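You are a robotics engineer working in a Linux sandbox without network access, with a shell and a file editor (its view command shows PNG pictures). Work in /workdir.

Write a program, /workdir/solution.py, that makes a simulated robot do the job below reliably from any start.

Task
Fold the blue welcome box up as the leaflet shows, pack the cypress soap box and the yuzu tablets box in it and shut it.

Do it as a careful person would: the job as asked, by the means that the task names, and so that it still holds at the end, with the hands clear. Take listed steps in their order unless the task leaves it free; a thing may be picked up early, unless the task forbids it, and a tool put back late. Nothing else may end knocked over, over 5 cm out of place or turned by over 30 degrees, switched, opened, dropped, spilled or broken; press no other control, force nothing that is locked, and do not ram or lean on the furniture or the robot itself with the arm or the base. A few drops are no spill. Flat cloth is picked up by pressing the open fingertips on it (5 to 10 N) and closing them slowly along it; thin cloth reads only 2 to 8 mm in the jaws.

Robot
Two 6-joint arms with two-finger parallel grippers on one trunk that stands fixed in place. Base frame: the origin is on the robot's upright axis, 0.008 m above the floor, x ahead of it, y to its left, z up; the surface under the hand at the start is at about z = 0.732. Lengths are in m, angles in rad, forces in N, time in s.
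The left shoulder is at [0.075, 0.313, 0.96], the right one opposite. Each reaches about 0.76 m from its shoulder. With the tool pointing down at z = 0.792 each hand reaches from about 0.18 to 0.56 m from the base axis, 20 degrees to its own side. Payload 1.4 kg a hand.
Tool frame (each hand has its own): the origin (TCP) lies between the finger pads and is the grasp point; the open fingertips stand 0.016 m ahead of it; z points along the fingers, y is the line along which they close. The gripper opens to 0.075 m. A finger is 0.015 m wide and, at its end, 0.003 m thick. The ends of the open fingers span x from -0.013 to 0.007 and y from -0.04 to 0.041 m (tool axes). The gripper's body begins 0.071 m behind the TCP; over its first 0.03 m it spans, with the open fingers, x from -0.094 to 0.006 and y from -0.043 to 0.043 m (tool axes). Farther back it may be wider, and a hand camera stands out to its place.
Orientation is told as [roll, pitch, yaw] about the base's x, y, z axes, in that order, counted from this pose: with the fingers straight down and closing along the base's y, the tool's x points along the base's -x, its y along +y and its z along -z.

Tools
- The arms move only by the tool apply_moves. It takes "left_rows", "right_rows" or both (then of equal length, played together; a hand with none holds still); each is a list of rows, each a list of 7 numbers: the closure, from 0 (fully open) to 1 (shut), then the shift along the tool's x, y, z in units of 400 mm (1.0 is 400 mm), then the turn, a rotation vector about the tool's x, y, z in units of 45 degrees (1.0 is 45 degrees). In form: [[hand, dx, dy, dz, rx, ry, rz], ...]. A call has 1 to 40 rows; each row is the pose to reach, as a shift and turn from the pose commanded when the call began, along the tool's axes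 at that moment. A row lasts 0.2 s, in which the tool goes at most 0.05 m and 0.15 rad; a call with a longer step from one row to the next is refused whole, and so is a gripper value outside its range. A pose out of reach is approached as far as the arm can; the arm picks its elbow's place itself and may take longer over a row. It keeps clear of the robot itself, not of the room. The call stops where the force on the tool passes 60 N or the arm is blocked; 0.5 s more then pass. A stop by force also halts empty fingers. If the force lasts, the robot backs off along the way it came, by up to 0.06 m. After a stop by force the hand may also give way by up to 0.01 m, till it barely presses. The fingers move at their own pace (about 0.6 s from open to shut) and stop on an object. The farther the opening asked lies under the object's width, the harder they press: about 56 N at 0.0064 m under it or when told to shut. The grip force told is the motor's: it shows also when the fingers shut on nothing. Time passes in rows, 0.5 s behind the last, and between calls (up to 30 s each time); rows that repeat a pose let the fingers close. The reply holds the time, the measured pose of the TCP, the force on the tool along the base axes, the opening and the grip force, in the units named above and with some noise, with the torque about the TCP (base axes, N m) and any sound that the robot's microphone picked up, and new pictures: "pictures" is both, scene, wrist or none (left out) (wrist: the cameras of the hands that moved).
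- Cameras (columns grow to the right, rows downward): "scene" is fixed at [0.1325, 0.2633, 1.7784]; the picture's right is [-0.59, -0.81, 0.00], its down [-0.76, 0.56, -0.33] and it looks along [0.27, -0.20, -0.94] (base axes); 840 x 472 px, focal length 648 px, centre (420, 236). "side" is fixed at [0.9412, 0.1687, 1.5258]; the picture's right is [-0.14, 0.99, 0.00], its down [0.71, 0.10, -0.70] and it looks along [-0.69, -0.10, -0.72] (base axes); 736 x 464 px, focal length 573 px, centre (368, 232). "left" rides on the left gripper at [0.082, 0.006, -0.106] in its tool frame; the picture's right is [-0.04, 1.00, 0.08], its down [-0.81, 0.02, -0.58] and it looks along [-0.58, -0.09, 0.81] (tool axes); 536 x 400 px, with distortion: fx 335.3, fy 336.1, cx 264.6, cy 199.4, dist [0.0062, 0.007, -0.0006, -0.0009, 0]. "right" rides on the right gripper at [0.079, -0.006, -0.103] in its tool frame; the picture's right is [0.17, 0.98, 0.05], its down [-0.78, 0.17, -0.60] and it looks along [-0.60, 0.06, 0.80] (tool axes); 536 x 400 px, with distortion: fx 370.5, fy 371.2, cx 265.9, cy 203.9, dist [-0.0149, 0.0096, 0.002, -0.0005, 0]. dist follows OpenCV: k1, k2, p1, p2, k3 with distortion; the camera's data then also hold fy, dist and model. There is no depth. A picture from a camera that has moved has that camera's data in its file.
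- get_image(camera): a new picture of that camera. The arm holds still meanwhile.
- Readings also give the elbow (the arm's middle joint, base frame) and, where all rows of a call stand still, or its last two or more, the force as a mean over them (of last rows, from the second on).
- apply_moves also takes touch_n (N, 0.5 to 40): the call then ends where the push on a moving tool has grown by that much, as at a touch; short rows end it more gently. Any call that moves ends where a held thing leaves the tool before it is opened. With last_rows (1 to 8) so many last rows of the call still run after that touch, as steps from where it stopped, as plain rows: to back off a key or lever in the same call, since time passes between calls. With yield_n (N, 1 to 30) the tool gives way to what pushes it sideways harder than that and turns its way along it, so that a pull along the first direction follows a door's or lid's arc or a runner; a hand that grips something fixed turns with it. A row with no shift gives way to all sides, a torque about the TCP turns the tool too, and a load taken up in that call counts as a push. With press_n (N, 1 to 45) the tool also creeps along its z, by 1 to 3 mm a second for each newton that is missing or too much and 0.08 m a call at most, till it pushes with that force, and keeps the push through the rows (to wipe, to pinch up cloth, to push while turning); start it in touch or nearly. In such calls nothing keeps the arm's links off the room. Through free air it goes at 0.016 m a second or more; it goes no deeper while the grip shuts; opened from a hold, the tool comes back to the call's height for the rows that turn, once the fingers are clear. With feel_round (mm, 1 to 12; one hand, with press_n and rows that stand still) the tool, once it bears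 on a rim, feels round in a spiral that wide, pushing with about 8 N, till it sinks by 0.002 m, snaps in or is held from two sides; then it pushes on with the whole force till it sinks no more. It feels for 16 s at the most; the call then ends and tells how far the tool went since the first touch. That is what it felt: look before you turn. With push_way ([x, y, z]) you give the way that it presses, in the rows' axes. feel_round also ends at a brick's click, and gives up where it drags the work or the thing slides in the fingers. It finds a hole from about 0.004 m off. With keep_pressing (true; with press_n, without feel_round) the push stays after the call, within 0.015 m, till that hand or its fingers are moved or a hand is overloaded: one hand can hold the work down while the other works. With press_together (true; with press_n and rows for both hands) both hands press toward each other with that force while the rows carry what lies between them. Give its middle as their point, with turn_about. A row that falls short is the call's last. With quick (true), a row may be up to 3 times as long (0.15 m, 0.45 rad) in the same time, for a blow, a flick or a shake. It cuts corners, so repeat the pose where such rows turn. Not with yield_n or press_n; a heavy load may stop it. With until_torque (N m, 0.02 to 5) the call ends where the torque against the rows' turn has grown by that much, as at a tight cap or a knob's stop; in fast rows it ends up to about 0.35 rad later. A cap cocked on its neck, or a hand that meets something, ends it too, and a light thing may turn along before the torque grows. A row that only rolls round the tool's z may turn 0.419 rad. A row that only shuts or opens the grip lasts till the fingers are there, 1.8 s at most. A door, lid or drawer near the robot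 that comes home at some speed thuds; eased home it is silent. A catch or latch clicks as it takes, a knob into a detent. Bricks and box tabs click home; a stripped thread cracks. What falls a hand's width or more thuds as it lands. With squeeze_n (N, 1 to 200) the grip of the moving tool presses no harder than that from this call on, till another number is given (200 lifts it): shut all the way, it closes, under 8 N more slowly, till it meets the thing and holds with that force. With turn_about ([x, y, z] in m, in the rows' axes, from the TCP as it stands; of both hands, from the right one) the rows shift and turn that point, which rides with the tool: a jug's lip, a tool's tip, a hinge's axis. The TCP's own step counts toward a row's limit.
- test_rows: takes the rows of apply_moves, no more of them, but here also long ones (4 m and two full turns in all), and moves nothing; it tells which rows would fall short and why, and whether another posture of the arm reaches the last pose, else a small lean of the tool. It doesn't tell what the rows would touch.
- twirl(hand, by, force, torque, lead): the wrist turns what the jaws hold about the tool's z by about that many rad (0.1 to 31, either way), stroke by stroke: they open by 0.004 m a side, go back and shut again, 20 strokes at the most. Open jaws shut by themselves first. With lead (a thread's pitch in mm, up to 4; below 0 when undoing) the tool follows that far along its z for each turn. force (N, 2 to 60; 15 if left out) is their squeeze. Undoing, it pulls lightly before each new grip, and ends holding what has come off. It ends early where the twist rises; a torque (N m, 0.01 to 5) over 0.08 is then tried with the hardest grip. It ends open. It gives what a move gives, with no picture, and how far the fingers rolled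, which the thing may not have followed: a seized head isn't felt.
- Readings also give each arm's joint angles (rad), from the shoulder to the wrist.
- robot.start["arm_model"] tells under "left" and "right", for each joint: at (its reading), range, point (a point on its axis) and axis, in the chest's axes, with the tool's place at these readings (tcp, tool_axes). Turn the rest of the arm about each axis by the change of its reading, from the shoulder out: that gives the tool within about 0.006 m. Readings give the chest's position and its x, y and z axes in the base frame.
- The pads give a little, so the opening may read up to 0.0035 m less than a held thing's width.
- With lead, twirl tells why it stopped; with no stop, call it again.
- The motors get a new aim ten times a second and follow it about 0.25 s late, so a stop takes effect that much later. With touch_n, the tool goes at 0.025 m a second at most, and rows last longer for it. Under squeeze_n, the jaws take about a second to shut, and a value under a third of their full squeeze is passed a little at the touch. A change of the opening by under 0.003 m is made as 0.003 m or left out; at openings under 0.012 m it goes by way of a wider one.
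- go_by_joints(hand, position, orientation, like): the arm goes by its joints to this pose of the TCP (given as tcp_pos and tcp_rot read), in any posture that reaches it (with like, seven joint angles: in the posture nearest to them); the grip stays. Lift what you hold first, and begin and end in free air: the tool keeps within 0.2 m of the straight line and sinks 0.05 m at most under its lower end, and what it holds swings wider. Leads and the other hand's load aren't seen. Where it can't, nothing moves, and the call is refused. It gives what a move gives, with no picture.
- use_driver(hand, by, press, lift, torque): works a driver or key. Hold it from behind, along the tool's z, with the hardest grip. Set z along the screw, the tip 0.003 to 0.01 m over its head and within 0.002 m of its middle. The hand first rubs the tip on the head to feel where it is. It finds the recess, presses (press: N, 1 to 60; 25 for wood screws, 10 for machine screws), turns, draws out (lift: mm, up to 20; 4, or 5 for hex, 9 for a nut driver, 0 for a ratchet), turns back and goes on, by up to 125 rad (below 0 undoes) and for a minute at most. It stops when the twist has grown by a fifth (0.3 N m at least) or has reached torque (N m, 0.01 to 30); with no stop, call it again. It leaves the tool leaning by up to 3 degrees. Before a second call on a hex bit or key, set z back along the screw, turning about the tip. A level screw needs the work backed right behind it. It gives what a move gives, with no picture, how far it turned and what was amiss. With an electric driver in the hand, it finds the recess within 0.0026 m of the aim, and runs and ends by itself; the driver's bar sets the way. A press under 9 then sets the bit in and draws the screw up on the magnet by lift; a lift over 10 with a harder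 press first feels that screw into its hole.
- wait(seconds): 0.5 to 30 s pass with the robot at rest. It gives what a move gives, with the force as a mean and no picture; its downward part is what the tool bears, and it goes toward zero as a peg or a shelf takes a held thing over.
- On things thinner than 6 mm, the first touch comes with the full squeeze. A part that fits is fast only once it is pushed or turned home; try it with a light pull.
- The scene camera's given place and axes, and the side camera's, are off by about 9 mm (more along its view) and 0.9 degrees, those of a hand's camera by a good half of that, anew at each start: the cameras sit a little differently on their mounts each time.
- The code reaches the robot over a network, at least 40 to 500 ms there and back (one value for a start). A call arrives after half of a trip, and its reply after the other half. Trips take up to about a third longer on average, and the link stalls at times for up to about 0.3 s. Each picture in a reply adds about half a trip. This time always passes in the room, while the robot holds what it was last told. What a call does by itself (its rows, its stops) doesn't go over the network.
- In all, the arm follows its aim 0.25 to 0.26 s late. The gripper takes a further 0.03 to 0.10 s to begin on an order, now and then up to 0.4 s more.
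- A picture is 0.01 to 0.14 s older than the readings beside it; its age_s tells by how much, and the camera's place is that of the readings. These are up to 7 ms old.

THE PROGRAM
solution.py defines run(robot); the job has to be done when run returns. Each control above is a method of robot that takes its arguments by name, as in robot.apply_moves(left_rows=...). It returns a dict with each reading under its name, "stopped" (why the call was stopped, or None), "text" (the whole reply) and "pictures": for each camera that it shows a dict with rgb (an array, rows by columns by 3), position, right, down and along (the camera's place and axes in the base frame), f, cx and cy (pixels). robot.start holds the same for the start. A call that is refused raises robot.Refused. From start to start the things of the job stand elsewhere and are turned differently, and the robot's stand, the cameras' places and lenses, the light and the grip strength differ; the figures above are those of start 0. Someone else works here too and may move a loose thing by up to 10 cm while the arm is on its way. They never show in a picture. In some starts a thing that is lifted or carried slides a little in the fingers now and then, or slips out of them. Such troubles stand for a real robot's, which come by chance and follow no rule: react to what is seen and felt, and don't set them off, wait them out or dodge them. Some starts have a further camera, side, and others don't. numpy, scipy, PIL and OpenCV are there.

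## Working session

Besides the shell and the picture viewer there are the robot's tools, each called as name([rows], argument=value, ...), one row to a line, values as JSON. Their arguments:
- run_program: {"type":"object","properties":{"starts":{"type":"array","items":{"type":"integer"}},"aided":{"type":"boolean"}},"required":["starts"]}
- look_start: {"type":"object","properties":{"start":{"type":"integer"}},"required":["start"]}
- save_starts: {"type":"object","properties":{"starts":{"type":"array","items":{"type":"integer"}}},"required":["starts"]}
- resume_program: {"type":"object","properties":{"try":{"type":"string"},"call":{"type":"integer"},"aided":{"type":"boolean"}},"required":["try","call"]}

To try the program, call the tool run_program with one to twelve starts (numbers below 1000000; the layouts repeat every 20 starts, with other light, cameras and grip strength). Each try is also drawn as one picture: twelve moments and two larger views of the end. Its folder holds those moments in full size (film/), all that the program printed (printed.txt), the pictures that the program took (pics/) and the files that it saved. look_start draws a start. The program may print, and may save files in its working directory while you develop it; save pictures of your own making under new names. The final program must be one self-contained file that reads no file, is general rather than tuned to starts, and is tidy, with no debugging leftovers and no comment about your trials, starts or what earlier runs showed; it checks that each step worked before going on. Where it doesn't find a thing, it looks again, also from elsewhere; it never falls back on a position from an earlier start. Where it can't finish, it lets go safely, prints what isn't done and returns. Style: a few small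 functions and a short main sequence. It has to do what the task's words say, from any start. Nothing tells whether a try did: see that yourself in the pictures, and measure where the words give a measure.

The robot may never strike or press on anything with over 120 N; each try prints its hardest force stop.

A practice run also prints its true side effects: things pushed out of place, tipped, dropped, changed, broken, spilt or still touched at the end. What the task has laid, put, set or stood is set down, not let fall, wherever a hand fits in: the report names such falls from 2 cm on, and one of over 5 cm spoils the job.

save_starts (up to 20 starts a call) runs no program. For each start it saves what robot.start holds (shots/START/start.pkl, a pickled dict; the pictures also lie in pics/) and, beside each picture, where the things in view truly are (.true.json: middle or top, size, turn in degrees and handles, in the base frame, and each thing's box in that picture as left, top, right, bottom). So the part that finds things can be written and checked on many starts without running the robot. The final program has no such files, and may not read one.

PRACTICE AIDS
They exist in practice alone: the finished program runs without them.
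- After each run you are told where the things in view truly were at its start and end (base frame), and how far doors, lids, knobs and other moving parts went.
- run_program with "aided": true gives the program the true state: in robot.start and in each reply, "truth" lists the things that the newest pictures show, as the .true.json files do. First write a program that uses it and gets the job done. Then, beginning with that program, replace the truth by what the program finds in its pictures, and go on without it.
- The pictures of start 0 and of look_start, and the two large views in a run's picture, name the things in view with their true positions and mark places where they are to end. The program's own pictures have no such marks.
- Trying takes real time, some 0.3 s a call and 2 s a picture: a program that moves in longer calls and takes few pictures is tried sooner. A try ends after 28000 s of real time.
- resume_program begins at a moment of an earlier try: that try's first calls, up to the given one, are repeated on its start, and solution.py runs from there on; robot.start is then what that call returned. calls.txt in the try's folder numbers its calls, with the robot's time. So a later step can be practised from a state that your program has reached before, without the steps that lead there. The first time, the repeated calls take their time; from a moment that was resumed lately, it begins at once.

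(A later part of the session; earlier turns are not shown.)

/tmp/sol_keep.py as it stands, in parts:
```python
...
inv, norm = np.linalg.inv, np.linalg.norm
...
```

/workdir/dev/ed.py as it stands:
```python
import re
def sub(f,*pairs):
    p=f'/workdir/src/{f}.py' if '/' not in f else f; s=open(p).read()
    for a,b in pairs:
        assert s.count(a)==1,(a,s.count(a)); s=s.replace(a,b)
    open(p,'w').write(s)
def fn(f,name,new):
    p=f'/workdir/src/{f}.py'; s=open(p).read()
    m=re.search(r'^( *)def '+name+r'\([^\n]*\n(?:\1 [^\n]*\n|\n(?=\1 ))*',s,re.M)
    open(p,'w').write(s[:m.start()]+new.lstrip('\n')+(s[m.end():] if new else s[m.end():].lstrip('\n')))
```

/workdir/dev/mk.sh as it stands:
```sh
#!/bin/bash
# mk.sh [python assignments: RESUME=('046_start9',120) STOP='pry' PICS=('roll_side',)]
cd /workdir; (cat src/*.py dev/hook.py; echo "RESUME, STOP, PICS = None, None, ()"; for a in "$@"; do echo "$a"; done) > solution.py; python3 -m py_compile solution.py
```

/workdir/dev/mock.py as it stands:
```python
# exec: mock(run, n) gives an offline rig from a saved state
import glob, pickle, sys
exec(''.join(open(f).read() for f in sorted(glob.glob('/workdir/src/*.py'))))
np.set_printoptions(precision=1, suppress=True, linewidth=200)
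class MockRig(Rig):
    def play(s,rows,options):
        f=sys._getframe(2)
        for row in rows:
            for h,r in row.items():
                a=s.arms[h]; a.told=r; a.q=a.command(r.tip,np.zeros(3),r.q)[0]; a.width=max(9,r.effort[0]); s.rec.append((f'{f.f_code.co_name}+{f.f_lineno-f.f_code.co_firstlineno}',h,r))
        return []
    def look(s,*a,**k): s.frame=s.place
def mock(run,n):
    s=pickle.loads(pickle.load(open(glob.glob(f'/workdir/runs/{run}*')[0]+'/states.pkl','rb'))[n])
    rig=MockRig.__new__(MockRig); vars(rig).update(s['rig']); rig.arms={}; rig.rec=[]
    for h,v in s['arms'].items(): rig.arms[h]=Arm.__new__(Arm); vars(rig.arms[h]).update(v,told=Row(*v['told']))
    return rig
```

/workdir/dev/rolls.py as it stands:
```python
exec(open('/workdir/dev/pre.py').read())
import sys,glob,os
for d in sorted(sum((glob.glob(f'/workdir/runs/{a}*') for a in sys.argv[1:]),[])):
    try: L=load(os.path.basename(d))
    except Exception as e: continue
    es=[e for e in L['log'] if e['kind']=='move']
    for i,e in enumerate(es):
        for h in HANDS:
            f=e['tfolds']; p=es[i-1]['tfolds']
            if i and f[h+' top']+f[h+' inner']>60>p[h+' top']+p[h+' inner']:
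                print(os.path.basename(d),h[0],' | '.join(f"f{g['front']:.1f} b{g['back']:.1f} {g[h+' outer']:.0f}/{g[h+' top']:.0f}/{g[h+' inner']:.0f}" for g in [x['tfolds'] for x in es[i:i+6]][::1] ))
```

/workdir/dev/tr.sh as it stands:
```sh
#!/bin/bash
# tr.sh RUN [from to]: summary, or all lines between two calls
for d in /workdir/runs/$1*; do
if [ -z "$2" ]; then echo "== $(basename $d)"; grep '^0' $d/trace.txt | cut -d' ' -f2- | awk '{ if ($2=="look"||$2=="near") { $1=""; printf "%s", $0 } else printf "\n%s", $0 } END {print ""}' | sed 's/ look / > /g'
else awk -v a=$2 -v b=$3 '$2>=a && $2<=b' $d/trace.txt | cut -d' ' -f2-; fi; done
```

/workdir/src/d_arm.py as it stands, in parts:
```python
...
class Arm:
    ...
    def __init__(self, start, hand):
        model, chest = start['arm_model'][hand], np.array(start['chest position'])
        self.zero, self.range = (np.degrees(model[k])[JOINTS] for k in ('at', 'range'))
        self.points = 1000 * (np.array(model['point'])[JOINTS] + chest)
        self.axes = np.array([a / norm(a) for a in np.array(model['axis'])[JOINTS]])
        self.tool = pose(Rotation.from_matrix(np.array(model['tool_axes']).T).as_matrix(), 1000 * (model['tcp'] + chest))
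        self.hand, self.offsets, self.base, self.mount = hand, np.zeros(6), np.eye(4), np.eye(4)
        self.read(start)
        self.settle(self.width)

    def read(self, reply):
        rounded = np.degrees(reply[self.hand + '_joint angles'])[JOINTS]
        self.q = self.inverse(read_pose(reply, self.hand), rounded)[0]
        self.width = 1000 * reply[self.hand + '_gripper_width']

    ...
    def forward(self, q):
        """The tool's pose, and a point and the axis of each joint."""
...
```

```bash
cd /workdir && cat > /tmp/t.py <<'EOF'
exec(open('/workdir/dev/mock.py').read())
rig=mock('066_start35',194); a=rig.arms['left']
for e in (2,5,8,11,14,17,20,25,30,40):
    m,p,ax=a.forward(np.array([0,60,e,60,60,0.])); print(e, norm(p[3]-p[1]))
EOF
python3 /tmp/t.py; awk '$2>=283' runs/066_start38/trace.txt | cut -c1-260; cat src/h_pack.py
```

```text
2 513.5481287707802
5 514.7561301006773
8 515.6115294543683
11 516.1137396584464
14 516.2624159826603
17 516.057456372087
20 515.4990015158687
25 513.7838493340101
30 511.0912005665429
40 502.7958030378507
0 283   look 386,10,0 e1,0,0 lo90+1 lt92-2 li87+3
1 284 park+2 || l -182,529,211 e-2,-1,1 r -181,528,211 e-1,-2,1
0 287   spot 1.17@350,363 e-1,-1,1 | 0.73@594,-234 e0,0,-1
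0 288   near c-16,-5,21
0 288 put_in 0
1 289 take+7 || r -58,-1,136 e2,-1,6
0 290   near 0.66@594,-234 e0,0,-1 | 0.16@536,-248
1 291 take+7 || r 0,-3,61 e0,-3,1
0 292   near 0.38@591,-242 e-5,7,-1
0 292 TROUBLE a pose is out of the right hand's reach
1 293 retreat+8 || l -183,529,212 e-1,0,0 r 216,233,125 e5,-2,-5
0 293 FAILED a pose is out of the right hand's reach


# ---------------------------------------------------------------- handling the small boxes

def nearer_hand(item):
    return 'left' if item.place[1, 3] > 0 else 'right'


def best_grasp(rig, hand, item):
    """Makes the item's frame that of the next moves; gives the yaw and the leans that reach it best."""
    def ease(grasp):
        room = min(8, *(rig.room(hand, at(0, 0, z, **grasp)) for z in (5, 60)))
        return room - abs(grasp['lean'] - 12) / 10 - abs(grasp['out']) / 3 - at(0, 0, 0, **grasp)[0][:3, 0] @ forward

    rig.frame = item.place
    forward = rig.own(hand, np.eye(4))[:3, 0]
    return max((dict(yaw=yaw, lean=lean, out=out) for yaw in (0, 180) for lean in (0, 12, 22, 32)
                for out in (0, -8, 8, -16, 16)), key=ease)


def take(rig, hand, item):
    """Grips a small box across its width, looking at it twice on the way down; gives the hand's lean."""
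    x, y = item.place[:2, 3] - SHOULDER * (1, SIDE[hand])
    rig.frame = pose(rz(np.degrees(np.arctan2(y, x))), item.place[:3, 3])
    way = max((at(-45 - 1.5 * lean, 0, 130, yaw=0, lean=lean, width=OPEN) for lean in (0, 10, 20, 30)),
              key=lambda way: min(5, rig.room(hand, way)))
    for reach in (120, 25):
        rig.go(hand, way, hold=1)
        found = find_items(rig.view(hand), item.place[:3, 3], reach)
        if not found:
            raise Trouble('a small box is no longer where it was')
        item = found[0]
        grasp = best_grasp(rig, hand, item)
        way = at(0, 0, 60, width=OPEN, **grasp)
    rig.go(hand, [way, at(0, 0, 5, width=OPEN, **grasp)], step=15)
    rig.go(hand, at(0, 0, 5, **grasp), hold=14, squeeze_n=5)
    carry_to(rig, hand, at(0, 0, 20, **grasp))
    return grasp['lean']


def carry_to(rig, hand, way, step=25.):
    rig.go(hand, way, step=step)
    if not 38 < rig.arms[hand].width < 60:
        raise Trouble('a small box is not in the jaws')


def set_down(rig, hand, way):
    """Lowers what the hand holds till it rests, and lets it go."""
    carry_to(rig, hand, [shifted(way, 0, 0, 12), way], step=12)
    rig.go(hand, pushing(way, 0, 0, -2), hold=1)
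    loose = opened(way, rig.arms[hand].width + 7)
    rig.go(hand, [loose] * 4 + [shifted(loose, 0, 0, 90)], step=20, squeeze_n=200)


def flat_goal(rig):
    """Where the flat blank is to lie: as near to HOME as the leaflet, which stands somewhere behind it, surely allows."""
    ways = np.array([rz(deg)[:, 0] for deg in range(-22, 23, 2)]).T
    behind = np.maximum((np.vstack(outlines(rig.place, {})) @ ways).max(0), 530)
    room = (behind - (np.vstack(outlines(np.eye(4), {})) @ ways).max(0)) / ways[0]
    return min(HOME[0, 3], room.min())


def work_area(rig, x):
    """How far each cell of MAP is from where the blank and the hands will pass."""
    free = np.ones(MAP.shape[:2], np.uint8)
    for s in np.linspace(0, 1, 12):
        for p in outlines(between(rig.place, pose(p=(x, 0, TABLE)), s), {}):
            cv2.fillConvexPoly(free, cells(p), 0)
    for near, far, side in ((x - 110, 480, 200), (x - 55, 435, 215), (325, 375, 260), (x, min(x + 45, 380) + 261, 135)):
        cv2.fillConvexPoly(free, cells(np.array([(near, -side, 0), (near, side, 0), (far, side, 0), (far, -side, 0)])), 0)
    return CELL * cv2.distanceTransform(free, cv2.DIST_L2, 5)


def in_the_way(item, area, margin):
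    points = [(a * item.size[0], b * item.size[1], 0) for a in (-.5, 0, .5) for b in (-.5, .5)]
    columns, rows = cells(carry(item.place, points)).T
    return area[rows, columns].min() < margin


def bare_table(view, distance):
    """How far each cell of MAP is from the table's rim and from other things than the small box at that distance."""
    colours, wood, pale = (cv2.blur(view.from_above(m, TABLE), (3, 3)) for m in surfaces(view))
    ring, table = (distance > 60) & (distance < 90), wood * pale > .3
    if table[ring].mean() < .3:
        return np.zeros_like(wood)
    change = colours - np.median(colours[ring & table], 0)
    steep = cv2.morphologyEx(colours, cv2.MORPH_GRADIENT, np.ones((3, 3))).max(2)
    odd = ((np.ptp(change, axis=2) > .2) | (np.abs(change.mean(2)) > .4) | (steep > .1)) & (distance > 62)
    _, marks, sizes, _ = cv2.connectedComponentsWithStats(np.uint8(odd))
    room = CELL * cv2.distanceTransform(np.uint8(~odd | (sizes[marks, cv2.CC_STAT_AREA] < 150)), cv2.DIST_L2, 5)
    _, patches = cv2.connectedComponents(np.uint8(room > 12))
    return room * (patches == patches.flat[distance.argmin()])


def free_spot(rig, hand, item, area):
    """A place near a small box that is clear of everything and of the work area, and easy to reach."""
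    distance, reach = (norm(MAP[..., :2] - p, axis=2) for p in (item.place[:2, 3], SHOULDER * (1, SIDE[hand])))
    room = np.maximum(*(bare_table(rig.view(camera), distance) for camera in ('scene', hand)))
    clearance = cv2.erode(np.minimum(room, area), np.ones(np.int32(item.size / CELL)))
    merit = np.minimum(clearance, 30) - 100 * (clearance < 12) - distance / 20 - np.maximum(np.abs(reach - 370) - 110, 0) / 4
    if merit.max() < -20:
        raise Trouble('there is no free place for a small box that is in the way')
    return pose(p=MAP.reshape(-1, 3)[merit.argmax()] + (0, 0, TABLE))


def set_aside(rig, item, area):
    hand = nearer_hand(item)
    spot, lean = free_spot(rig, hand, item, area), take(rig, hand, item)
    rig.frame = spot
    carry_to(rig, hand, at(0, 0, 20, yaw=0, lean=lean))
    set_down(rig, hand, at(0, 0, 5, yaw=0, lean=lean))


def make_room(rig):
    """Sets the small boxes aside where they are in the way."""
    rig.goal = flat_goal(rig)
    area = work_area(rig, rig.goal)
    for margin in range(13, 0, -2):
        items = [item for item in spot_items(rig, 2) if in_the_way(item, area, margin)]
        if not items:
            rig.park()
            rig.look()
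            return
        attempt(rig, set_aside, items[0], area)
    raise Trouble('a small box stays in the way')


def put_in(rig, item, level):
    """Lays a small box in the tray, on so many others; the hand leans back, so that the wrist clears the open lid."""
    hand = nearer_hand(item)
    lean = take(rig, hand, item)
    rig.frame = rig.place
    carry_to(rig, hand, [at(20, 310, 30, yaw=-20, lean=lean), at(-25, 235, 30, lean=lean)])
    rig.look(hands=[])
    carry_to(rig, hand, [at(0, y, 92, lean=lean, back=14) for y in (200, 0)])
    set_down(rig, hand, at(12, 0, CARD + 11 + level * HEIGHT, lean=lean, back=14))
    rig.go(hand, shifted(rig.here(hand), -15, 150, 20))


def contents(rig):
    """The colour in the middle of the tray, apart from its brightness."""
    view = rig.view('scene')
    points = carry(rig.place, [[(x, y, 25) for x in range(-10, 31, 2) for y in range(-30, 31, 2)]])
    colour = np.median(sample(surfaces(view)[0], project(view.pic, view.camera, points))[0], 0)
    return colour - colour.mean()


def pack(rig):
    packed = 0
    for _ in range(8):
        item = min(spot_items(rig, 2 - packed), key=lambda i: i.size[0])
        before = contents(rig)
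        attempt(rig, put_in, item, packed)
        rig.look()
        packed += int(norm(contents(rig) - before) > .12)
        if packed == 2:
            return
    raise Trouble('a small box could not be put in')
```

```bash
cd /workdir && python3 - <<'EOF'
exec(open('dev/ed.py').read())
sub('d_arm',("""        self.points = 1000""","""        self.range[2, 0] = 24  # the elbow is kept short of its dead point
        self.points = 1000"""))
EOF
dev/tr.sh 066_start21 | tail -16 | cut -c1-250; awk '$1==1 && $2>=240 && $2<=280' runs/066_start21/trace.txt | cut -c1-200; python3 dev/rolls.py 066
```

```text
127 fold_back left > 360,-10,2 e0,0,1 floor0-0 back77-0
138 slide  > 383,-11,0 e0,0,0 back77-2 lfe1+2 lbe-1+0 rfe0+1 rbe-1+1
151 fold_front left > 386,-9,-1 e0,0,0 front84+0 back76-1 lfe-4-0 lbe-1+0 rfe-4+0 rbe-1+1
168 press_wall left 1 > 385,-7,0 e1,1,1 front84+0 back84-1 lfe-4-0 lbe-5-0 rfe-4-0 rbe-5+1
184 fold_ear left back > 388,-1,-1 e1,0,1 front78+0 back72-1 lfe-4+0 lbe82+1 rfe-4-0 rbe-5-1
194 fold_ear left front > 391,2,-2 e1,-1,0 front77+1 back72-0 lfe91+0 rfe-4+0 rbe-5-0
204 fold_ear right back > 392,0,-1 e1,0,0 front77+1 back76-1 rfe-4+0 rbe88+0
214 slide  > 381,-1,0 e0,-1,0 front77+0 back76-1 rfe-4+0
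226 fold_ear right front > 384,-5,0 e1,0,0 front77+1 back76-1 lfe84+5 rfe89+3
236 roll_side right > 380,-8,0 e0,0,0 front88+1 > 380,-2,1 e0,0,0 back85-0 ro31-1 rt1+0 ri1+1 > 382,-5,1 e1,1,1 ro90-0 rt70+20 ri108-19
271 seat right > 383,-5,1 e1,0,0 ro90+0 rt70+20 ri108-18
278 seat right > 385,-5,1 e1,0,0 ro90+0 rt70+19 ri108-18
285 seat right > 386,-5,1 e2,0,0 ro90+0 rt70+19 ri107-18
292 seat right > 387,-6,2 e2,0,1 ro90+0 rt70+19 ri107-18
299 seat right > 388,-6,2 e1,0,0 ro90+0 rt70+19 ri107-17
306 FAILED the tab of the right side has not clicked home
1 240 grip_front+9 |box -4,-3,0| l -56,45,23 e-3,0,-2 w2
1 243 lift_side+3 floor=14 front=74|box -3,3,0| l -53,50,53 e-4,2,-2 w2 r -16,241,8 e1,-2,2
1 244 lift_side+4 |box -3,5,0| r -15,205,4 e2,2,-2
1 245 lift_side+5 floor=0 front=89 ro=12 rt=8 ri=8|box -1,6,1| l -55,53,23 e-5,5,-2 w2 r -13,196,34 e4,2,0
1 246 lift_side+6 ro=66|box -1,6,1| r -14,148,89 e3,1,1
1 247 lift_side+7 rt=1 ri=1|box -1,6,1| r -17,213,119 e0,-1,-3
1 248 roll_side+6 back=93 lid=4 ro=31|box -1,6,1| r 78,43,50 e4,-1,2
1 249 roll_side+7 back=85 lid=1|box -1,6,1| r 22,208,154 e2,-1,1
1 250 roll_side+8 |box -1,6,1| r -104,224,175 e1,-1,0
1 253 turn_side_over+4 || r -14,201,14 e3,-1,0
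1 254 turn_side_over+5 ro=88 rt=5 ri=4|| r -16,130,99 e1,0,1
1 255 turn_side_over+6 rbe=90 ro=90 rt=77 ri=12|| r -19,85,66 e5,2,1
1 256 turn_side_over+7 rt=95 ri=20|| r -18,89,48 e6,2,3
1 257 turn_side_over+8 ro=88 rt=98 ri=35|| r -18,81,39 e5,5,3
1 258 ! turn_side_over+14 stopped in row 4 (right hand): the held thing left the tool; the commanded pose is now the measured one
1 258 turn_side_over+14 ro=90 ri=51|box 0,-3,0| r -17,87,40 e5,4,24 w22
1 259 turn_side_over+14 ri=60|| l -52,46,22 e-4,4,-3 w2 r -19,83,18 e3,1,2
1 260 roll_side+11 rt=68 ri=112|| r -18,91,18 e4,1,1 w9
1 261 roll_side+14 rt=70 ri=106|| r -18,89,18 e3,-1,1
1 262 roll_side+17 ri=110|| r -19,92,18 e3,2,1 w9
1 263 roll_side+18 || r -25,94,10 e-3,4,0 w9
1 264 roll_side+19 || r -19,91,18 e3,1,6 w9
1 265 roll_side+20 || r -104,224,173 e1,-1,-2
1 266 free_front+2 |box 1,-3,-1| l -50,44,24 e-1,2,-1 w2
1 267 free_front+3 ri=108|box 1,-3,-1| l -107,225,172 e-2,0,-3
1 268 park+2 |box 1,-3,-1| l -106,225,173 e-1,0,-2 r -103,225,174 e2,0,-1
1 272 seat+4 || r -11,89,69 e-1,0,-1
1 273 seat+5 || r -19,93,55 e-9,4,-6
1 274 seat+6 || r -35,148,108 e-5,-1,-3
1 275 park+2 || l -106,225,173 e-1,0,-2 r -108,224,171 e-3,-1,-4
1 279 seat+4 || r -11,89,67 e-1,0,-3
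1 280 seat+5 ri=107|| r -18,93,55 e-8,4,-6
066_start20 r f88.8 b85.7 90/75/12 | f88.8 b85.8 90/98/14 | f88.8 b86.0 90/99/33 | f88.9 b86.1 90/99/60 | f89.0 b85.9 90/70/110 | f88.8 b85.7 90/70/106
066_start20 l f88.8 b88.7 90/76/12 | f88.8 b88.7 90/100/16 | f88.7 b88.7 90/100/32 | f88.5 b88.7 90/99/60 | f88.5 b88.7 90/70/110 | f88.5 b88.7 89/72/102
066_start21 r f89.0 b84.5 90/77/12 | f89.0 b84.7 90/95/20 | f88.9 b86.0 88/98/35 | f88.9 b86.2 90/99/51 | f88.7 b86.2 90/99/60 | f88.7 b86.2 90/68/112
066_start22 r f89.2 b86.7 90/76/12 | f89.2 b86.7 90/99/17 | f89.1 b86.7 90/99/31 | f89.2 b86.7 89/98/62 | f89.1 b86.7 90/71/109 | f89.1 b86.7 90/70/109
066_start22 l f88.9 b88.8 84/84/12 | f88.9 b88.8 84/85/34 | f88.8 b88.8 88/95/44 | f88.8 b88.8 90/99/59 | f88.7 b88.8 90/70/111 | f88.7 b88.8 89/72/102
066_start23 r f88.3 b86.6 90/76/12 | f88.3 b86.6 90/99/14 | f88.3 b86.6 90/99/31 | f88.3 b86.6 90/98/60 | f88.4 b86.5 90/69/111 | f88.4 b86.5 90/71/104
066_start23 l f89.1 b88.5 90/76/12 | f89.1 b88.5 90/100/14 | f89.1 b88.5 90/100/33 | f88.9 b88.6 89/98/62 | f88.8 b88.6 90/70/110 | f88.8 b88.6 90/70/107
066_start29 r f88.6 b85.0 90/75/12 | f88.6 b85.1 90/97/16 | f88.6 b85.5 90/98/34 | f88.6 b85.8 90/98/60 | f88.7 b85.7 90/71/110 | f88.7 b85.7 90/70/109
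066_start31 r f88.1 b84.2 90/76/12 | f88.1 b84.3 90/94/21 | f88.1 b84.9 90/96/36 | f88.1 b85.5 90/97/62 | f88.1 b85.1 90/70/111 | f88.1 b84.9 89/71/103
066_start31 l f88.5 b88.5 90/77/12 | f88.5 b88.5 90/100/17 | f88.5 b88.5 90/99/33 | f88.5 b88.5 90/99/59 | f88.5 b88.5 90/71/109 | f88.5 b88.5 90/70/109
066_start32 r f88.8 b84.9 90/79/12 | f88.8 b85.0 90/96/21 | f88.8 b85.9 89/98/36 | f88.8 b85.6 89/95/66 | f88.7 b85.5 90/69/111 | f88.6 b85.3 90/70/107
066_start32 l f89.1 b88.5 90/76/12 | f89.1 b88.5 90/100/16 | f89.0 b88.5 90/100/32 | f88.7 b88.6 90/99/60 | f88.7 b88.6 90/71/109 | f88.7 b88.6 90/70/109
066_start36 r f88.5 b82.4 90/76/12 | f88.5 b82.6 90/85/32 | f88.5 b83.4 89/90/44 | f88.5 b84.6 89/94/66 | f88.5 b84.6 90/69/111 | f88.5 b84.6 90/71/104
066_start36 l f89.0 b88.5 90/75/12 | f89.0 b88.5 90/99/14 | f89.0 b88.5 90/100/32 | f88.5 b88.5 90/99/60 | f88.4 b88.6 90/71/109 | f88.4 b88.6 90/70/109
066_start38 r f88.6 b83.7 90/79/12 | f88.6 b83.8 90/92/23 | f88.6 b84.5 90/94/39 | f88.6 b85.5 90/97/62 | f88.5 b85.4 90/69/111 | f88.5 b85.3 90/70/106
066_start38 l f89.0 b88.5 90/75/12 | f89.0 b88.5 90/99/14 | f88.9 b88.5 90/100/31 | f88.8 b88.5 89/98/62 | f88.8 b88.6 90/70/110 | f88.9 b88.6 90/70/106
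```

```bash
cd /workdir && cat src/b_box.py
```

```text
# ---------------------------------------------------------------- the box's shape

CARD = 3.


def cut_blank():
    """name: (parent, a point on the crease, the crease's axis, outline) for each panel of the flat blank."""
    def both(half):
        return half + [(x, -y) for x, y in half[::-1]]

    tuck = [(209, 77.3), (238, 77.3), (246.5, 76), (254.5, 70.8), (259.6, 62.7), (260.9, 54)]
    ear = [(54.8, 90), (54.8, 134.7), (57.8, 137.7), (91.7, 137.7), (106, 113.2), (107.9, 90)]
    wing = [(111.2, 82.2), (117.6, 99.8), (128.1, 112.1), (140, 121.9), (155, 131.1), (185.9, 131.1), (202.4, 82.2)]
    panels = {'floor': (None, (0, 1, 0), both([(51.5, 93.2), (-51.5, 93.2)])),
              'front': ('floor', (0, 1, 0), both([(-51.5, 90), (-109.4, 90)])),
              'back': ('floor', (0, -1, 0), both([(51.5, 90), (109.5, 90)])),
              'lid': ('back', (0, -1, 0), both([(109.5, 82.2), (209, 82.2)])),
              'tuck': ('lid', (0, -1, 0), both(tuck))}
    for hand, s in SIDE.items():
        for name, parent, outline in (
                ('front ear', 'front', [(-x, y) for x, y in ear]), ('back ear', 'back', ear), ('wing', 'lid', wing),
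                ('outer', 'floor', [(-52.8, 93.2), (-52.8, 151.4), (52.8, 151.4), (52.8, 93.2)]),
                ('top', hand + ' outer', [(-49, 151.4), (-49, 158.1), (49, 158.1), (49, 151.4)]),
                ('inner', hand + ' top', [(-48.8, 158.1), (-46, 214.6), (46, 214.6), (48.8, 158.1)])):
            panels[f'{hand} {name}'] = (parent, (s, 0, 0), [(x, s * y) for x, y in outline])
    return {name: (parent, np.r_[outline[0], 0.], axis, np.c_[outline, np.zeros(len(outline))])
            for name, (parent, axis, outline) in panels.items()}


PANELS = cut_blank()


def card_surfaces():
    """The planes that bound the panels (plane, blue or not, panel) and points on their rims (point, tangent, panel)."""
    planes, rims = [], []
    for n, (name, (_, _, _, outline)) in enumerate(PANELS.items()):
        creases = [(p, axis) for other, (parent, p, axis, _) in PANELS.items() if name in (other, parent)]
        planes += [(0, 0, s, -CARD / 2, 1, n) for s in (1, -1)]
        for a, b in zip(outline, np.roll(outline, 1, 0)):
            along = (b - a) / norm(b - a)
            out = np.cross(along, (0, 0, 1))
            out *= np.sign(out @ (a - outline.mean(0)))
            planes.append((*out, -out @ a, any(norm(np.cross([a - p, b - p], axis)) < .1 for p, axis in creases), n))
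            rims += [(*p[:2], s * CARD / 2, *along, n) for s in (1, -1)
                     for p in np.linspace(a, b, int(norm(b - a) / 5) + 2)[1:-1]]
    planes, rims = np.array(planes), np.array(rims)
    return planes[:, :4], planes[:, 4] > 0, planes[:, 5].astype(int), rims[:, :3], rims[:, 3:6], rims[:, 6].astype(int)


PLANES, PLANE_BLUE, PLANE_PANEL, RIM, RIM_ALONG, RIM_PANEL = card_surfaces()


def panel_poses(folds):
    """Each panel's pose in the box frame at these angles of the creases."""
    poses = {None: pose(p=(0, 0, CARD / 2))}
    for name, (parent, point, axis, _) in PANELS.items():
        poses[name] = poses[parent] @ about(point, axis, folds[name]) if folds.get(name) else poses[parent]
    return {name: poses[name] for name in PANELS}


def outlines(place, folds):
    return [carry(place @ m, PANELS[name][3]) for name, m in panel_poses(folds).items()]


def rim_points(folds, which, ahead=0.):
    m = np.array(list(panel_poses(folds).values()))[RIM_PANEL[which]]
    return np.einsum('nij,nj->ni', m[:, :3, :3], RIM[which] + ahead * RIM_ALONG[which]) + m[:, :3, 3]


def meets_blue(folds, eye, rays):
    """Whether each ray first meets a blue face of the card, and not a brown cut edge or nothing."""
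    planes = np.einsum('ni,nij->nj', PLANES, inv(list(panel_poses(folds).values()))[PLANE_PANEL])
    slope = (planes[:, :3] @ rays.T).astype(np.float32) + 1e-9
    depth = -(planes @ np.r_[eye, 1]).astype(np.float32)[:, None] / slope
    nearest, blue = np.full(len(rays), np.inf), np.zeros(len(rays), bool)
    for n in range(len(PANELS)):
        own = PLANE_PANEL == n
        entries = np.where(slope[own] < 0, depth[own], 0)
        entry = entries.max(0)
        hit = entry < np.minimum(nearest, np.where(slope[own] > 0, depth[own], np.inf).min(0))
        nearest[hit], blue[hit] = entry[hit], PLANE_BLUE[own][entries[:, hit].argmax(0)]
    return blue
```

```bash
cd /workdir && for s in 20 21 22 23 29 31 32 36 38; do echo "== $s"; grep -E "^1 .* (roll_side\+(11|14|17|18|19|20)|seat\+5) |click" runs/066_start$s/trace.txt | head -9 | cut -c3-110; done; ls runs/066_start21/pics | tail -8; cat dev/crop.py
```

```text
== 20
262 roll_side+11 rt=70 ri=110|| r -20,90,18 e1,0,1 w8
263 roll_side+14 ri=106|| r -21,90,18 e1,0,1
264 roll_side+17 ri=110|| r -21,90,18 e1,0,1 w9
265 ! roll_side+18 heard: click
265 roll_side+18 back=88 rt=94 ri=86|| r -25,93,2 e-4,3,-8 w9
266 roll_side+19 || r -21,91,5 e1,1,-7 w9
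267 roll_side+20 lid=1|| r -104,224,175 e1,-1,0
275 seat+5 || r -22,94,54 e-12,5,-7
302 roll_side+11 lt=70 li=110|| l -21,90,16 e1,0,-1 w8
== 21
260 roll_side+11 rt=68 ri=112|| r -18,91,18 e4,1,1 w9
261 roll_side+14 rt=70 ri=106|| r -18,89,18 e3,-1,1
262 roll_side+17 ri=110|| r -19,92,18 e3,2,1 w9
263 roll_side+18 || r -25,94,10 e-3,4,0 w9
264 roll_side+19 || r -19,91,18 e3,1,6 w9
265 roll_side+20 || r -104,224,173 e1,-1,-2
273 seat+5 || r -19,93,55 e-9,4,-6
280 seat+5 ri=107|| r -18,93,55 e-8,4,-6
287 seat+5 || r -17,91,55 e-7,2,-6
== 22
250 roll_side+11 rt=71 ri=109|| r -20,90,15 e2,0,-2 w8
251 roll_side+14 || r -21,91,15 e1,1,-2
252 roll_side+17 || r -21,91,15 e1,1,-2 w9
253 roll_side+18 rt=76 ri=104|| r -27,95,7 e-5,5,-3 w9
254 roll_side+19 || r -21,91,14 e1,1,2 w9
255 roll_side+20 rt=78 ri=101|| r -104,226,174 e1,1,-1
263 ! seat+5 heard: click
263 seat+5 rt=92 ri=87|| r -20,96,53 e-10,7,-8
289 roll_side+11 lfe=90|| l -26,92,9 e-4,2,-8 w2
== 23
263 roll_side+11 rt=69 ri=111|| r -20,89,19 e2,-1,2 w8
264 roll_side+14 rt=71 ri=104|| r -20,88,18 e2,-2,1
265 roll_side+17 ri=110|| r -20,89,18 e2,-1,1 w9
266 ! roll_side+18 heard: click
266 roll_side+18 rt=92 ri=88|| r -25,92,1 e-4,2,-9 w9
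267 roll_side+19 || r -20,90,6 e1,0,-6 w9
268 roll_side+20 || r -104,224,175 e1,-1,0
276 seat+5 || r -20,93,55 e-10,4,-6
302 roll_side+11 lt=70 li=110|| l -21,90,15 e1,0,-2 w8
== 29
234 roll_side+11 rt=71 ri=110|| r -19,92,17 e3,2,0 w9
235 roll_side+14 || r -21,91,17 e1,1,0
236 roll_side+17 || r -21,91,17 e1,1,0 w9
237 roll_side+18 || r -27,93,8 e-6,3,-2 w9
238 roll_side+19 || r -20,92,17 e2,2,5 w9
239 roll_side+20 || r -105,224,175 e0,-1,0
247 seat+5 ri=107|| r -18,92,55 e-8,3,-6
254 seat+5 || r -19,93,54 e-9,4,-7
261 seat+5 || r -18,92,54 e-8,3,-7
== 31
286 roll_side+11 rt=70 ri=111|| r -20,91,17 e2,1,0 w8
287 roll_side+14 rt=71 ri=103|| r -20,89,16 e2,-1,-1
288 roll_side+17 ri=110|| r -20,91,17 e2,1,0 w9
289 roll_side+18 ri=108|| r -26,95,10 e-4,5,0 w9
290 roll_side+19 || r -21,90,17 e1,0,5 w9
291 roll_side+20 rt=76 ri=103|| r -103,224,174 e2,-1,-1
299 ! seat+5 heard: click
299 seat+5 back=88 rt=93 ri=86|| r -17,96,54 e-7,7,-7
325 roll_side+11 lt=71 li=109|| l -19,90,18 e2,0,1 w8
== 32
271 roll_side+11 rt=69 ri=111|box 0,-4,0| r -21,91,14 e1,1,-3 w8
272 roll_side+14 ri=107|box 0,-4,0| r -22,92,15 e-1,2,-2
273 roll_side+17 ri=111|box 0,-4,0| r -22,92,14 e0,2,-3 w9
274 ! roll_side+18 heard: click
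274 roll_side+18 back=87 rt=82 ri=98|box 0,-4,0| r -29,95,5 e-7,5,-5 w9
275 roll_side+19 |box 0,-4,0| r -22,92,13 e0,2,1 w9
276 roll_side+20 |box 0,-4,0| r -103,224,175 e2,-1,0
284 seat+5 rt=92 ri=87|| r -19,95,54 e-9,6,-7
310 roll_side+11 lt=71 li=109|| l -19,90,17 e2,0,0 w8
== 36
277 roll_side+11 rt=69 ri=111|| r -22,90,15 e0,0,-2 w8
278 roll_side+14 rt=71 ri=104|| r -21,89,15 e0,-1,-2
279 roll_side+17 ri=111|| r -21,91,15 e0,1,-2 w9
280 ! roll_side+18 heard: click
280 roll_side+18 back=88 rt=90 ri=91|| r -27,94,3 e-5,4,-7 w9
281 roll_side+19 || r -21,90,10 e1,0,-2 w9
282 roll_side+20 || r -105,225,174 e0,0,-1
290 seat+5 rt=92 ri=88|| r -19,95,53 e-9,6,-8
316 roll_side+11 lt=71 li=109|| l -19,90,19 e3,0,2 w8
== 38
226 roll_side+11 rt=69 ri=111|| r -21,90,16 e1,0,-1 w8
227 roll_side+14 ri=106|| r -21,89,17 e1,-1,0
228 roll_side+17 ri=111|| r -21,91,17 e0,1,0 w9
229 ! roll_side+18 heard: click
229 roll_side+18 back=88 rt=86 ri=95|| r -27,95,1 e-5,5,-9 w9
230 roll_side+19 || r -21,92,7 e1,2,-5 w9
231 roll_side+20 || r -104,225,175 e1,0,0
239 seat+5 rt=92 ri=87|| r -20,96,56 e-10,7,-5
265 roll_side+11 lt=70 li=110|| l -21,91,16 e1,1,-1 w8
336_right.json
336_right.png
341_scene.json
341_scene.png
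342_left.json
342_left.png
343_right.json
343_right.png
import sys,glob,pickle,cv2,numpy as np
# crop.py RUN i,j,.. x0,y0,x1,y1 scale cols
L=pickle.load(open(sorted(glob.glob(f'/workdir/runs/{sys.argv[1]}*'))[0]+'/log.pkl','rb')); x0,y0,x1,y1=eval(sys.argv[3]); s=float(sys.argv[4]); n=int(sys.argv[5]); O=[]
for i in eval(sys.argv[2]+','):
    for c,p in L[i]['pictures'].items():
        o=np.zeros((y1-y0,x1-x0,3),np.uint8); a=p['rgb'][y0:y1,x0:x1,::-1]; o[:a.shape[0],:a.shape[1]]=255*(a/255.)**.65
        o=cv2.resize(o,None,fx=s,fy=s,interpolation=cv2.INTER_CUBIC); cv2.putText(o,f"{i} {L[i]['tag']}",(3,14),0,.5,(0,0,255),1); O.append(o)
while len(O)%n: O.append(O[0]*0)
cv2.imwrite('/workdir/v/m.png',np.vstack([np.hstack(O[i:i+n]) for i in range(0,len(O),n)]))
```

```bash
cd /workdir && dev/mk.sh "RESUME=('066_start21',271)" ONCE=1 "PICS=('seat',)" "FINE=('right outer','right top','right inner')"; cat dev/g3.py | head -60
```

```text
exec(open('/workdir/dev/pre.py').read())
from scipy.spatial import ConvexHull
def boxp(x,y,z): return np.array([(a,b,c) for a in x for b in y for c in z],float)
def cyl(a,b,r):
    a,b=np.array(a,float),np.array(b,float); d=(b-a)/norm(b-a); u=np.cross(d,[.3,.5,.81]); u/=norm(u); v=np.cross(d,u)
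    return np.array([e+r*(u*np.cos(t)+v*np.sin(t)) for e in(a,b) for t in np.arange(10)*np.pi/5])
def hand_parts(w):
    P=[]
    for s in(1,-1):
        sec=[(0,-5,1.7),(26,-31,6),(45,-50,14.5),(54,-62,18.5),(66,-90,23.7),(82,-90,23.7)]
        for a,b in zip(sec,sec[1:]): P.append(np.vstack([boxp((x,6.5),(s*w/2,s*(w/2+t)),(-h,)) for h,x,t in(a,b)]))
    return P+[boxp((-94,6),(-41,41),(-84,-104)),cyl((-44,0,-104),(-44,0,-215),29),boxp((-20,90),(-4,4),(-131,-139)),boxp((75,105),(-18,18),(-118,-150))]
def arm_parts(arm,q,w):
    arm.q=q; tip=arm.tip(); _,p,ax=arm.forward(q+arm.offsets+arm.bend(q)); p=carry(arm.base,p); a=arm.base[:3,:3]@ax[4]; c=carry(tip,(-44,0,-186)); a=a*np.sign(a@(p[4]-c))
    return [carry(tip,x) for x in hand_parts(w)]+[cyl(c+30*a,c+92*a,31),cyl(c,p[3],28),cyl(p[3],p[2],28)]
def box_parts(B,folds):
    M=panel_poses(folds)
    return {k:carry(B@M[k],np.vstack([v[3]+[0,0,1.5],v[3]-[0,0,1.5]])) for k,v in PANELS.items()}
def draw(parts,az,el,size=(400,330),sc=.95,ctr=(10,0,85),text=''):
    R=(rz(az)@ry(el)); d,r,u=R[:,0],-R[:,1],R[:,2]; W,H=size
    im=np.full((H,W,3),235,np.uint8); zb=np.full((H,W),1e9)
    for pts,col in parts:
        q=np.stack([(pts-ctr)@r*sc+W/2,H/2-(pts-ctr)@u*sc,(pts-ctr)@d],1); h=ConvexHull(q)
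        for tri,eq in zip(h.simplices,h.equations):
            if eq[2]>-1e-3: continue
            t=q[tri,:2]; x0,y0=np.maximum(t.min(0).astype(int),0); x1,y1=np.minimum(t.max(0).astype(int)+2,(W,H))
            if x1<=x0 or y1<=y0: continue
            m=np.zeros((y1-y0,x1-x0),np.uint8); cv2.fillConvexPoly(m,np.round((t-(x0,y0))*16).astype(np.int32),1,shift=4)
            X,Y=np.meshgrid(np.arange(x0,x1),np.arange(y0,y1)); z=np.clip(-(eq[0]*X+eq[1]*Y+eq[3])/eq[2],q[tri,2].min(),q[tri,2].max()); m=(m>0)&(z<zb[y0:y1,x0:x1])
            zb[y0:y1,x0:x1][m]=z[m]; im[y0:y1,x0:x1][m]=np.array(col)*(.62+.38*(eq[:3]@[-.4,-.6,-.69]))
    e=np.abs(cv2.Laplacian(np.minimum(zb,2000),cv2.CV_64F))>8; im[e]=im[e]*.55
    cv2.putText(im,text,(3,14),0,.45,(0,0,200),1); return im
def scene(arms,qs,ws,B,folds,F=np.eye(4)):
    P=[(carry(inv(F),x),(120,230,150) if h=='left' else (140,170,255)) for h in HANDS for x in arm_parts(arms[h],qs[h],ws[h])]
    for k,x in box_parts(B,folds).items(): P.append((carry(inv(F),x),(255,210,120) if 'ear' in k or 'wing' in k or k=='tuck' else (255,150,90)))
    return P
VIEWS={'o':(35,30),'p':(-35,30),'f':(0,1),'s':(90,1),'t':(0,89),'l':(-90,1),'b':(150,30)}
A0=Arm(shot(9)[0],'left')
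def cloud(x):
    h=ConvexHull(x); E={tuple(sorted((t[i],t[(i+1)%3]))) for t in h.simplices for i in range(3)}
    return np.vstack([np.linspace(x[a],x[b],int(norm(x[a]-x[b])/2)+2) for a,b in E]),h.equations
def dist(a,b):
    return min((p[0]@q[1][:,:3].T+q[1][:,3]).max(1).min() for p,q in((a,b),(b,a)))
PN=['tip']+['fing']*4+['tip']+['fing']*4+['plate','neck','brk','cam','j5','l4','fore']
def check(way,folds,x=380,y=0,lim=5,name='',pic=None):
    a=A0; a.base=pose(p=(-x,-y,-740)); m,e=way
    q,miss=a.command(m,np.zeros(3),np.array([0.,40,80,50,90,0])); H=arm_parts(a,q,e[0]); B=box_parts(np.eye(4),folds); C=[cloud(h) for h in H]; o=[]
    for k,b in B.items():
        cb=cloud(b); d=[dist(c,cb) if norm(h.mean(0)-b.mean(0))<230 else 99 for h,c in zip(H,C)]
        if min(d)<lim: o.append(f'{short(k)}/{PN[np.argmin(d)]} {min(d):.0f}')
    z=[h[:,2].min() for h in H[10:]]; c=carry(m,(-44,0,-94))+(x,0,740); bd=np.hypot(c[0]-145,max(0,c[2]-880))
    print(name,' '.join(o),f'| low {PN[10+np.argmin(z)]} {min(z):.0f}' if min(z)<25 else '',f'| beam {bd:.0f}' if bd<90 else '',f'| MISS {miss:.0f} q {ints(q)}' if miss>.5 else f'| q {ints(q)}' if np.minimum(q-a.range[:,0],a.range[:,1]-q).min()<6 else '')
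    if pic is not None: pic.append([(h,(120,230,150)) for h in H]+[(b,(255,210,120) if 'ear' in k or 'wing' in k or k=='tuck' else (255,150,90)) for k,b in B.items()])
def sheet(P,vs='os',**k):
    cv2.imwrite('/workdir/v/m.png',np.vstack([np.hstack([draw(p,*VIEWS[v],**k) for p in P]) for v in vs]))

def show(run,ns,vs='os',sc=.95,ctr=(10,0,85),cols=4):
    L=load(run); arms={}; O=[]
    for h,v in L['arms'].items(): arms[h]=Arm.__new__(Arm); vars(arms[h]).update(v)
    for e in L['log']:
```

resume_program(try="066_start21", call=271, aided=true)

```text
start 21: the program ran to its end; ended at 608 s after 29 calls; force stops 0; side effects: welcome box front is still touched; welcome box right inner is still touched; picture: runs/067_start21/film.png
truly, at the start (base frame, m): blue welcome box middle [0.379, -0.088, 0.733], turned -105.0 degrees; cypress soap box middle [0.518, -0.433, 0.742], turned 79.0 degrees; blue welcome box inside top [0.382, -0.089, 0.735], turned -105.0 degrees; yuzu tablets box middle [0.606, 0.207, 0.741], turned -7.0 degrees; blue welcome box right inner wall middle [0.33, -0.267, 0.733], turned to -0.0 degrees (shut 90.0, open 0.0); blue welcome box right wall top middle [0.338, -0.237, 0.733], turned to -0.0 degrees (shut 90.0, open 0.0); blue welcome box left inner wall middle [0.427, 0.092, 0.733], turned to -0.0 degrees (shut 90.0, open 0.0); blue welcome box right outer wall middle [0.346, -0.206, 0.733], turned to -0.0 degrees (shut 90.0, open 0.0); blue welcome box right back ear middle [0.425, -0.217, 0.733], turned to 0.0 degrees (shut 90.0, open 0.0)
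truly, at the end (base frame, m): blue welcome box middle [0.366, -0.226, 0.851], turned -114.0 degrees; cypress soap box middle [0.518, -0.433, 0.742], turned 79.0 degrees; blue welcome box inside top [0.37, -0.228, 0.852], turned -114.0 degrees; yuzu tablets box middle [0.606, 0.207, 0.741], turned -7.0 degrees; blue welcome box front wall middle [0.331, -0.2, 0.893], turned to 87.8 degrees (shut 90.0, open 0.0); blue welcome box right front ear middle [0.315, -0.291, 0.907], turned to 88.9 degrees (shut 90.0, open 0.0); blue welcome box right inner wall middle [0.353, -0.287, 0.907], turned to 77.9 degrees (shut 90.0, open 0.0); blue welcome box right outer wall middle [0.339, -0.309, 0.9], turned to 85.1 degrees (shut 90.0, open 0.0); blue welcome box right wall top middle [0.349, -0.306, 0.929], turned to 60.0 degrees (shut 90.0, open 0.0); blue welcome box right back ear middle [0.366, -0.318, 0.89], turned to 88.9 degrees (shut 90.0, open 0.0); blue welcome box back wall middle [0.421, -0.247, 0.864], turned to 88.1 degrees (shut 90.0, open 0.0); blue welcome box left front ear middle [0.386, -0.13, 0.866], turned to 89.4 degrees (shut 90.0, open 0.0); blue welcome box left inner wall middle [0.41, -0.147, 0.859], turned to 86.0 degrees (shut 90.0, open 0.0); blue welcome box left wall top middle [0.422, -0.141, 0.885], turned to 93.3 degrees (shut 90.0, open 0.0); blue welcome box right lid wing middle [0.41, -0.334, 0.96], turned to 0.0 degrees (shut 90.0, open 0.0); blue welcome box lid middle [0.45, -0.242, 0.937], turned to 0.6 degrees (shut 90.0, open 0.0)
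truly, parts that move: blue welcome box right inner wall turns from 90 (shut) to 0 (open) degrees: -0 at the start, -0.1 to 111.6 on the way, 77.9 at the end; blue welcome box right wall top turns from 90 (shut) to 0 (open) degrees: -0 at the start, -0.5 to 99.3 on the way, 60 at the end; blue welcome box left inner wall turns from 90 (shut) to 0 (open) degrees: -0 at the start, -0 to 111.5 on the way, 86 at the end; blue welcome box right outer wall turns from 90 (shut) to 0 (open) degrees: -0 at the start, -0 to 90.4 on the way, 85.1 at the end; blue welcome box right back ear turns from 90 (shut) to 0 (open) degrees: 0 at the start, -18.5 to 153.1 on the way, 88.9 at the end; blue welcome box right front ear turns from 90 (shut) to 0 (open) degrees: -0 at the start, -16.6 to 154.9 on the way, 88.9 at the end; blue welcome box left wall top turns from 90 (shut) to 0 (open) degrees: -0 at the start, -0 to 96.6 on the way, 93.3 at the end; blue welcome box left outer wall turns from 90 (shut) to 0 (open) degrees: -0 at the start, -0 to 90.4 on the way, 89.8 at the end
STOP 826 s
```

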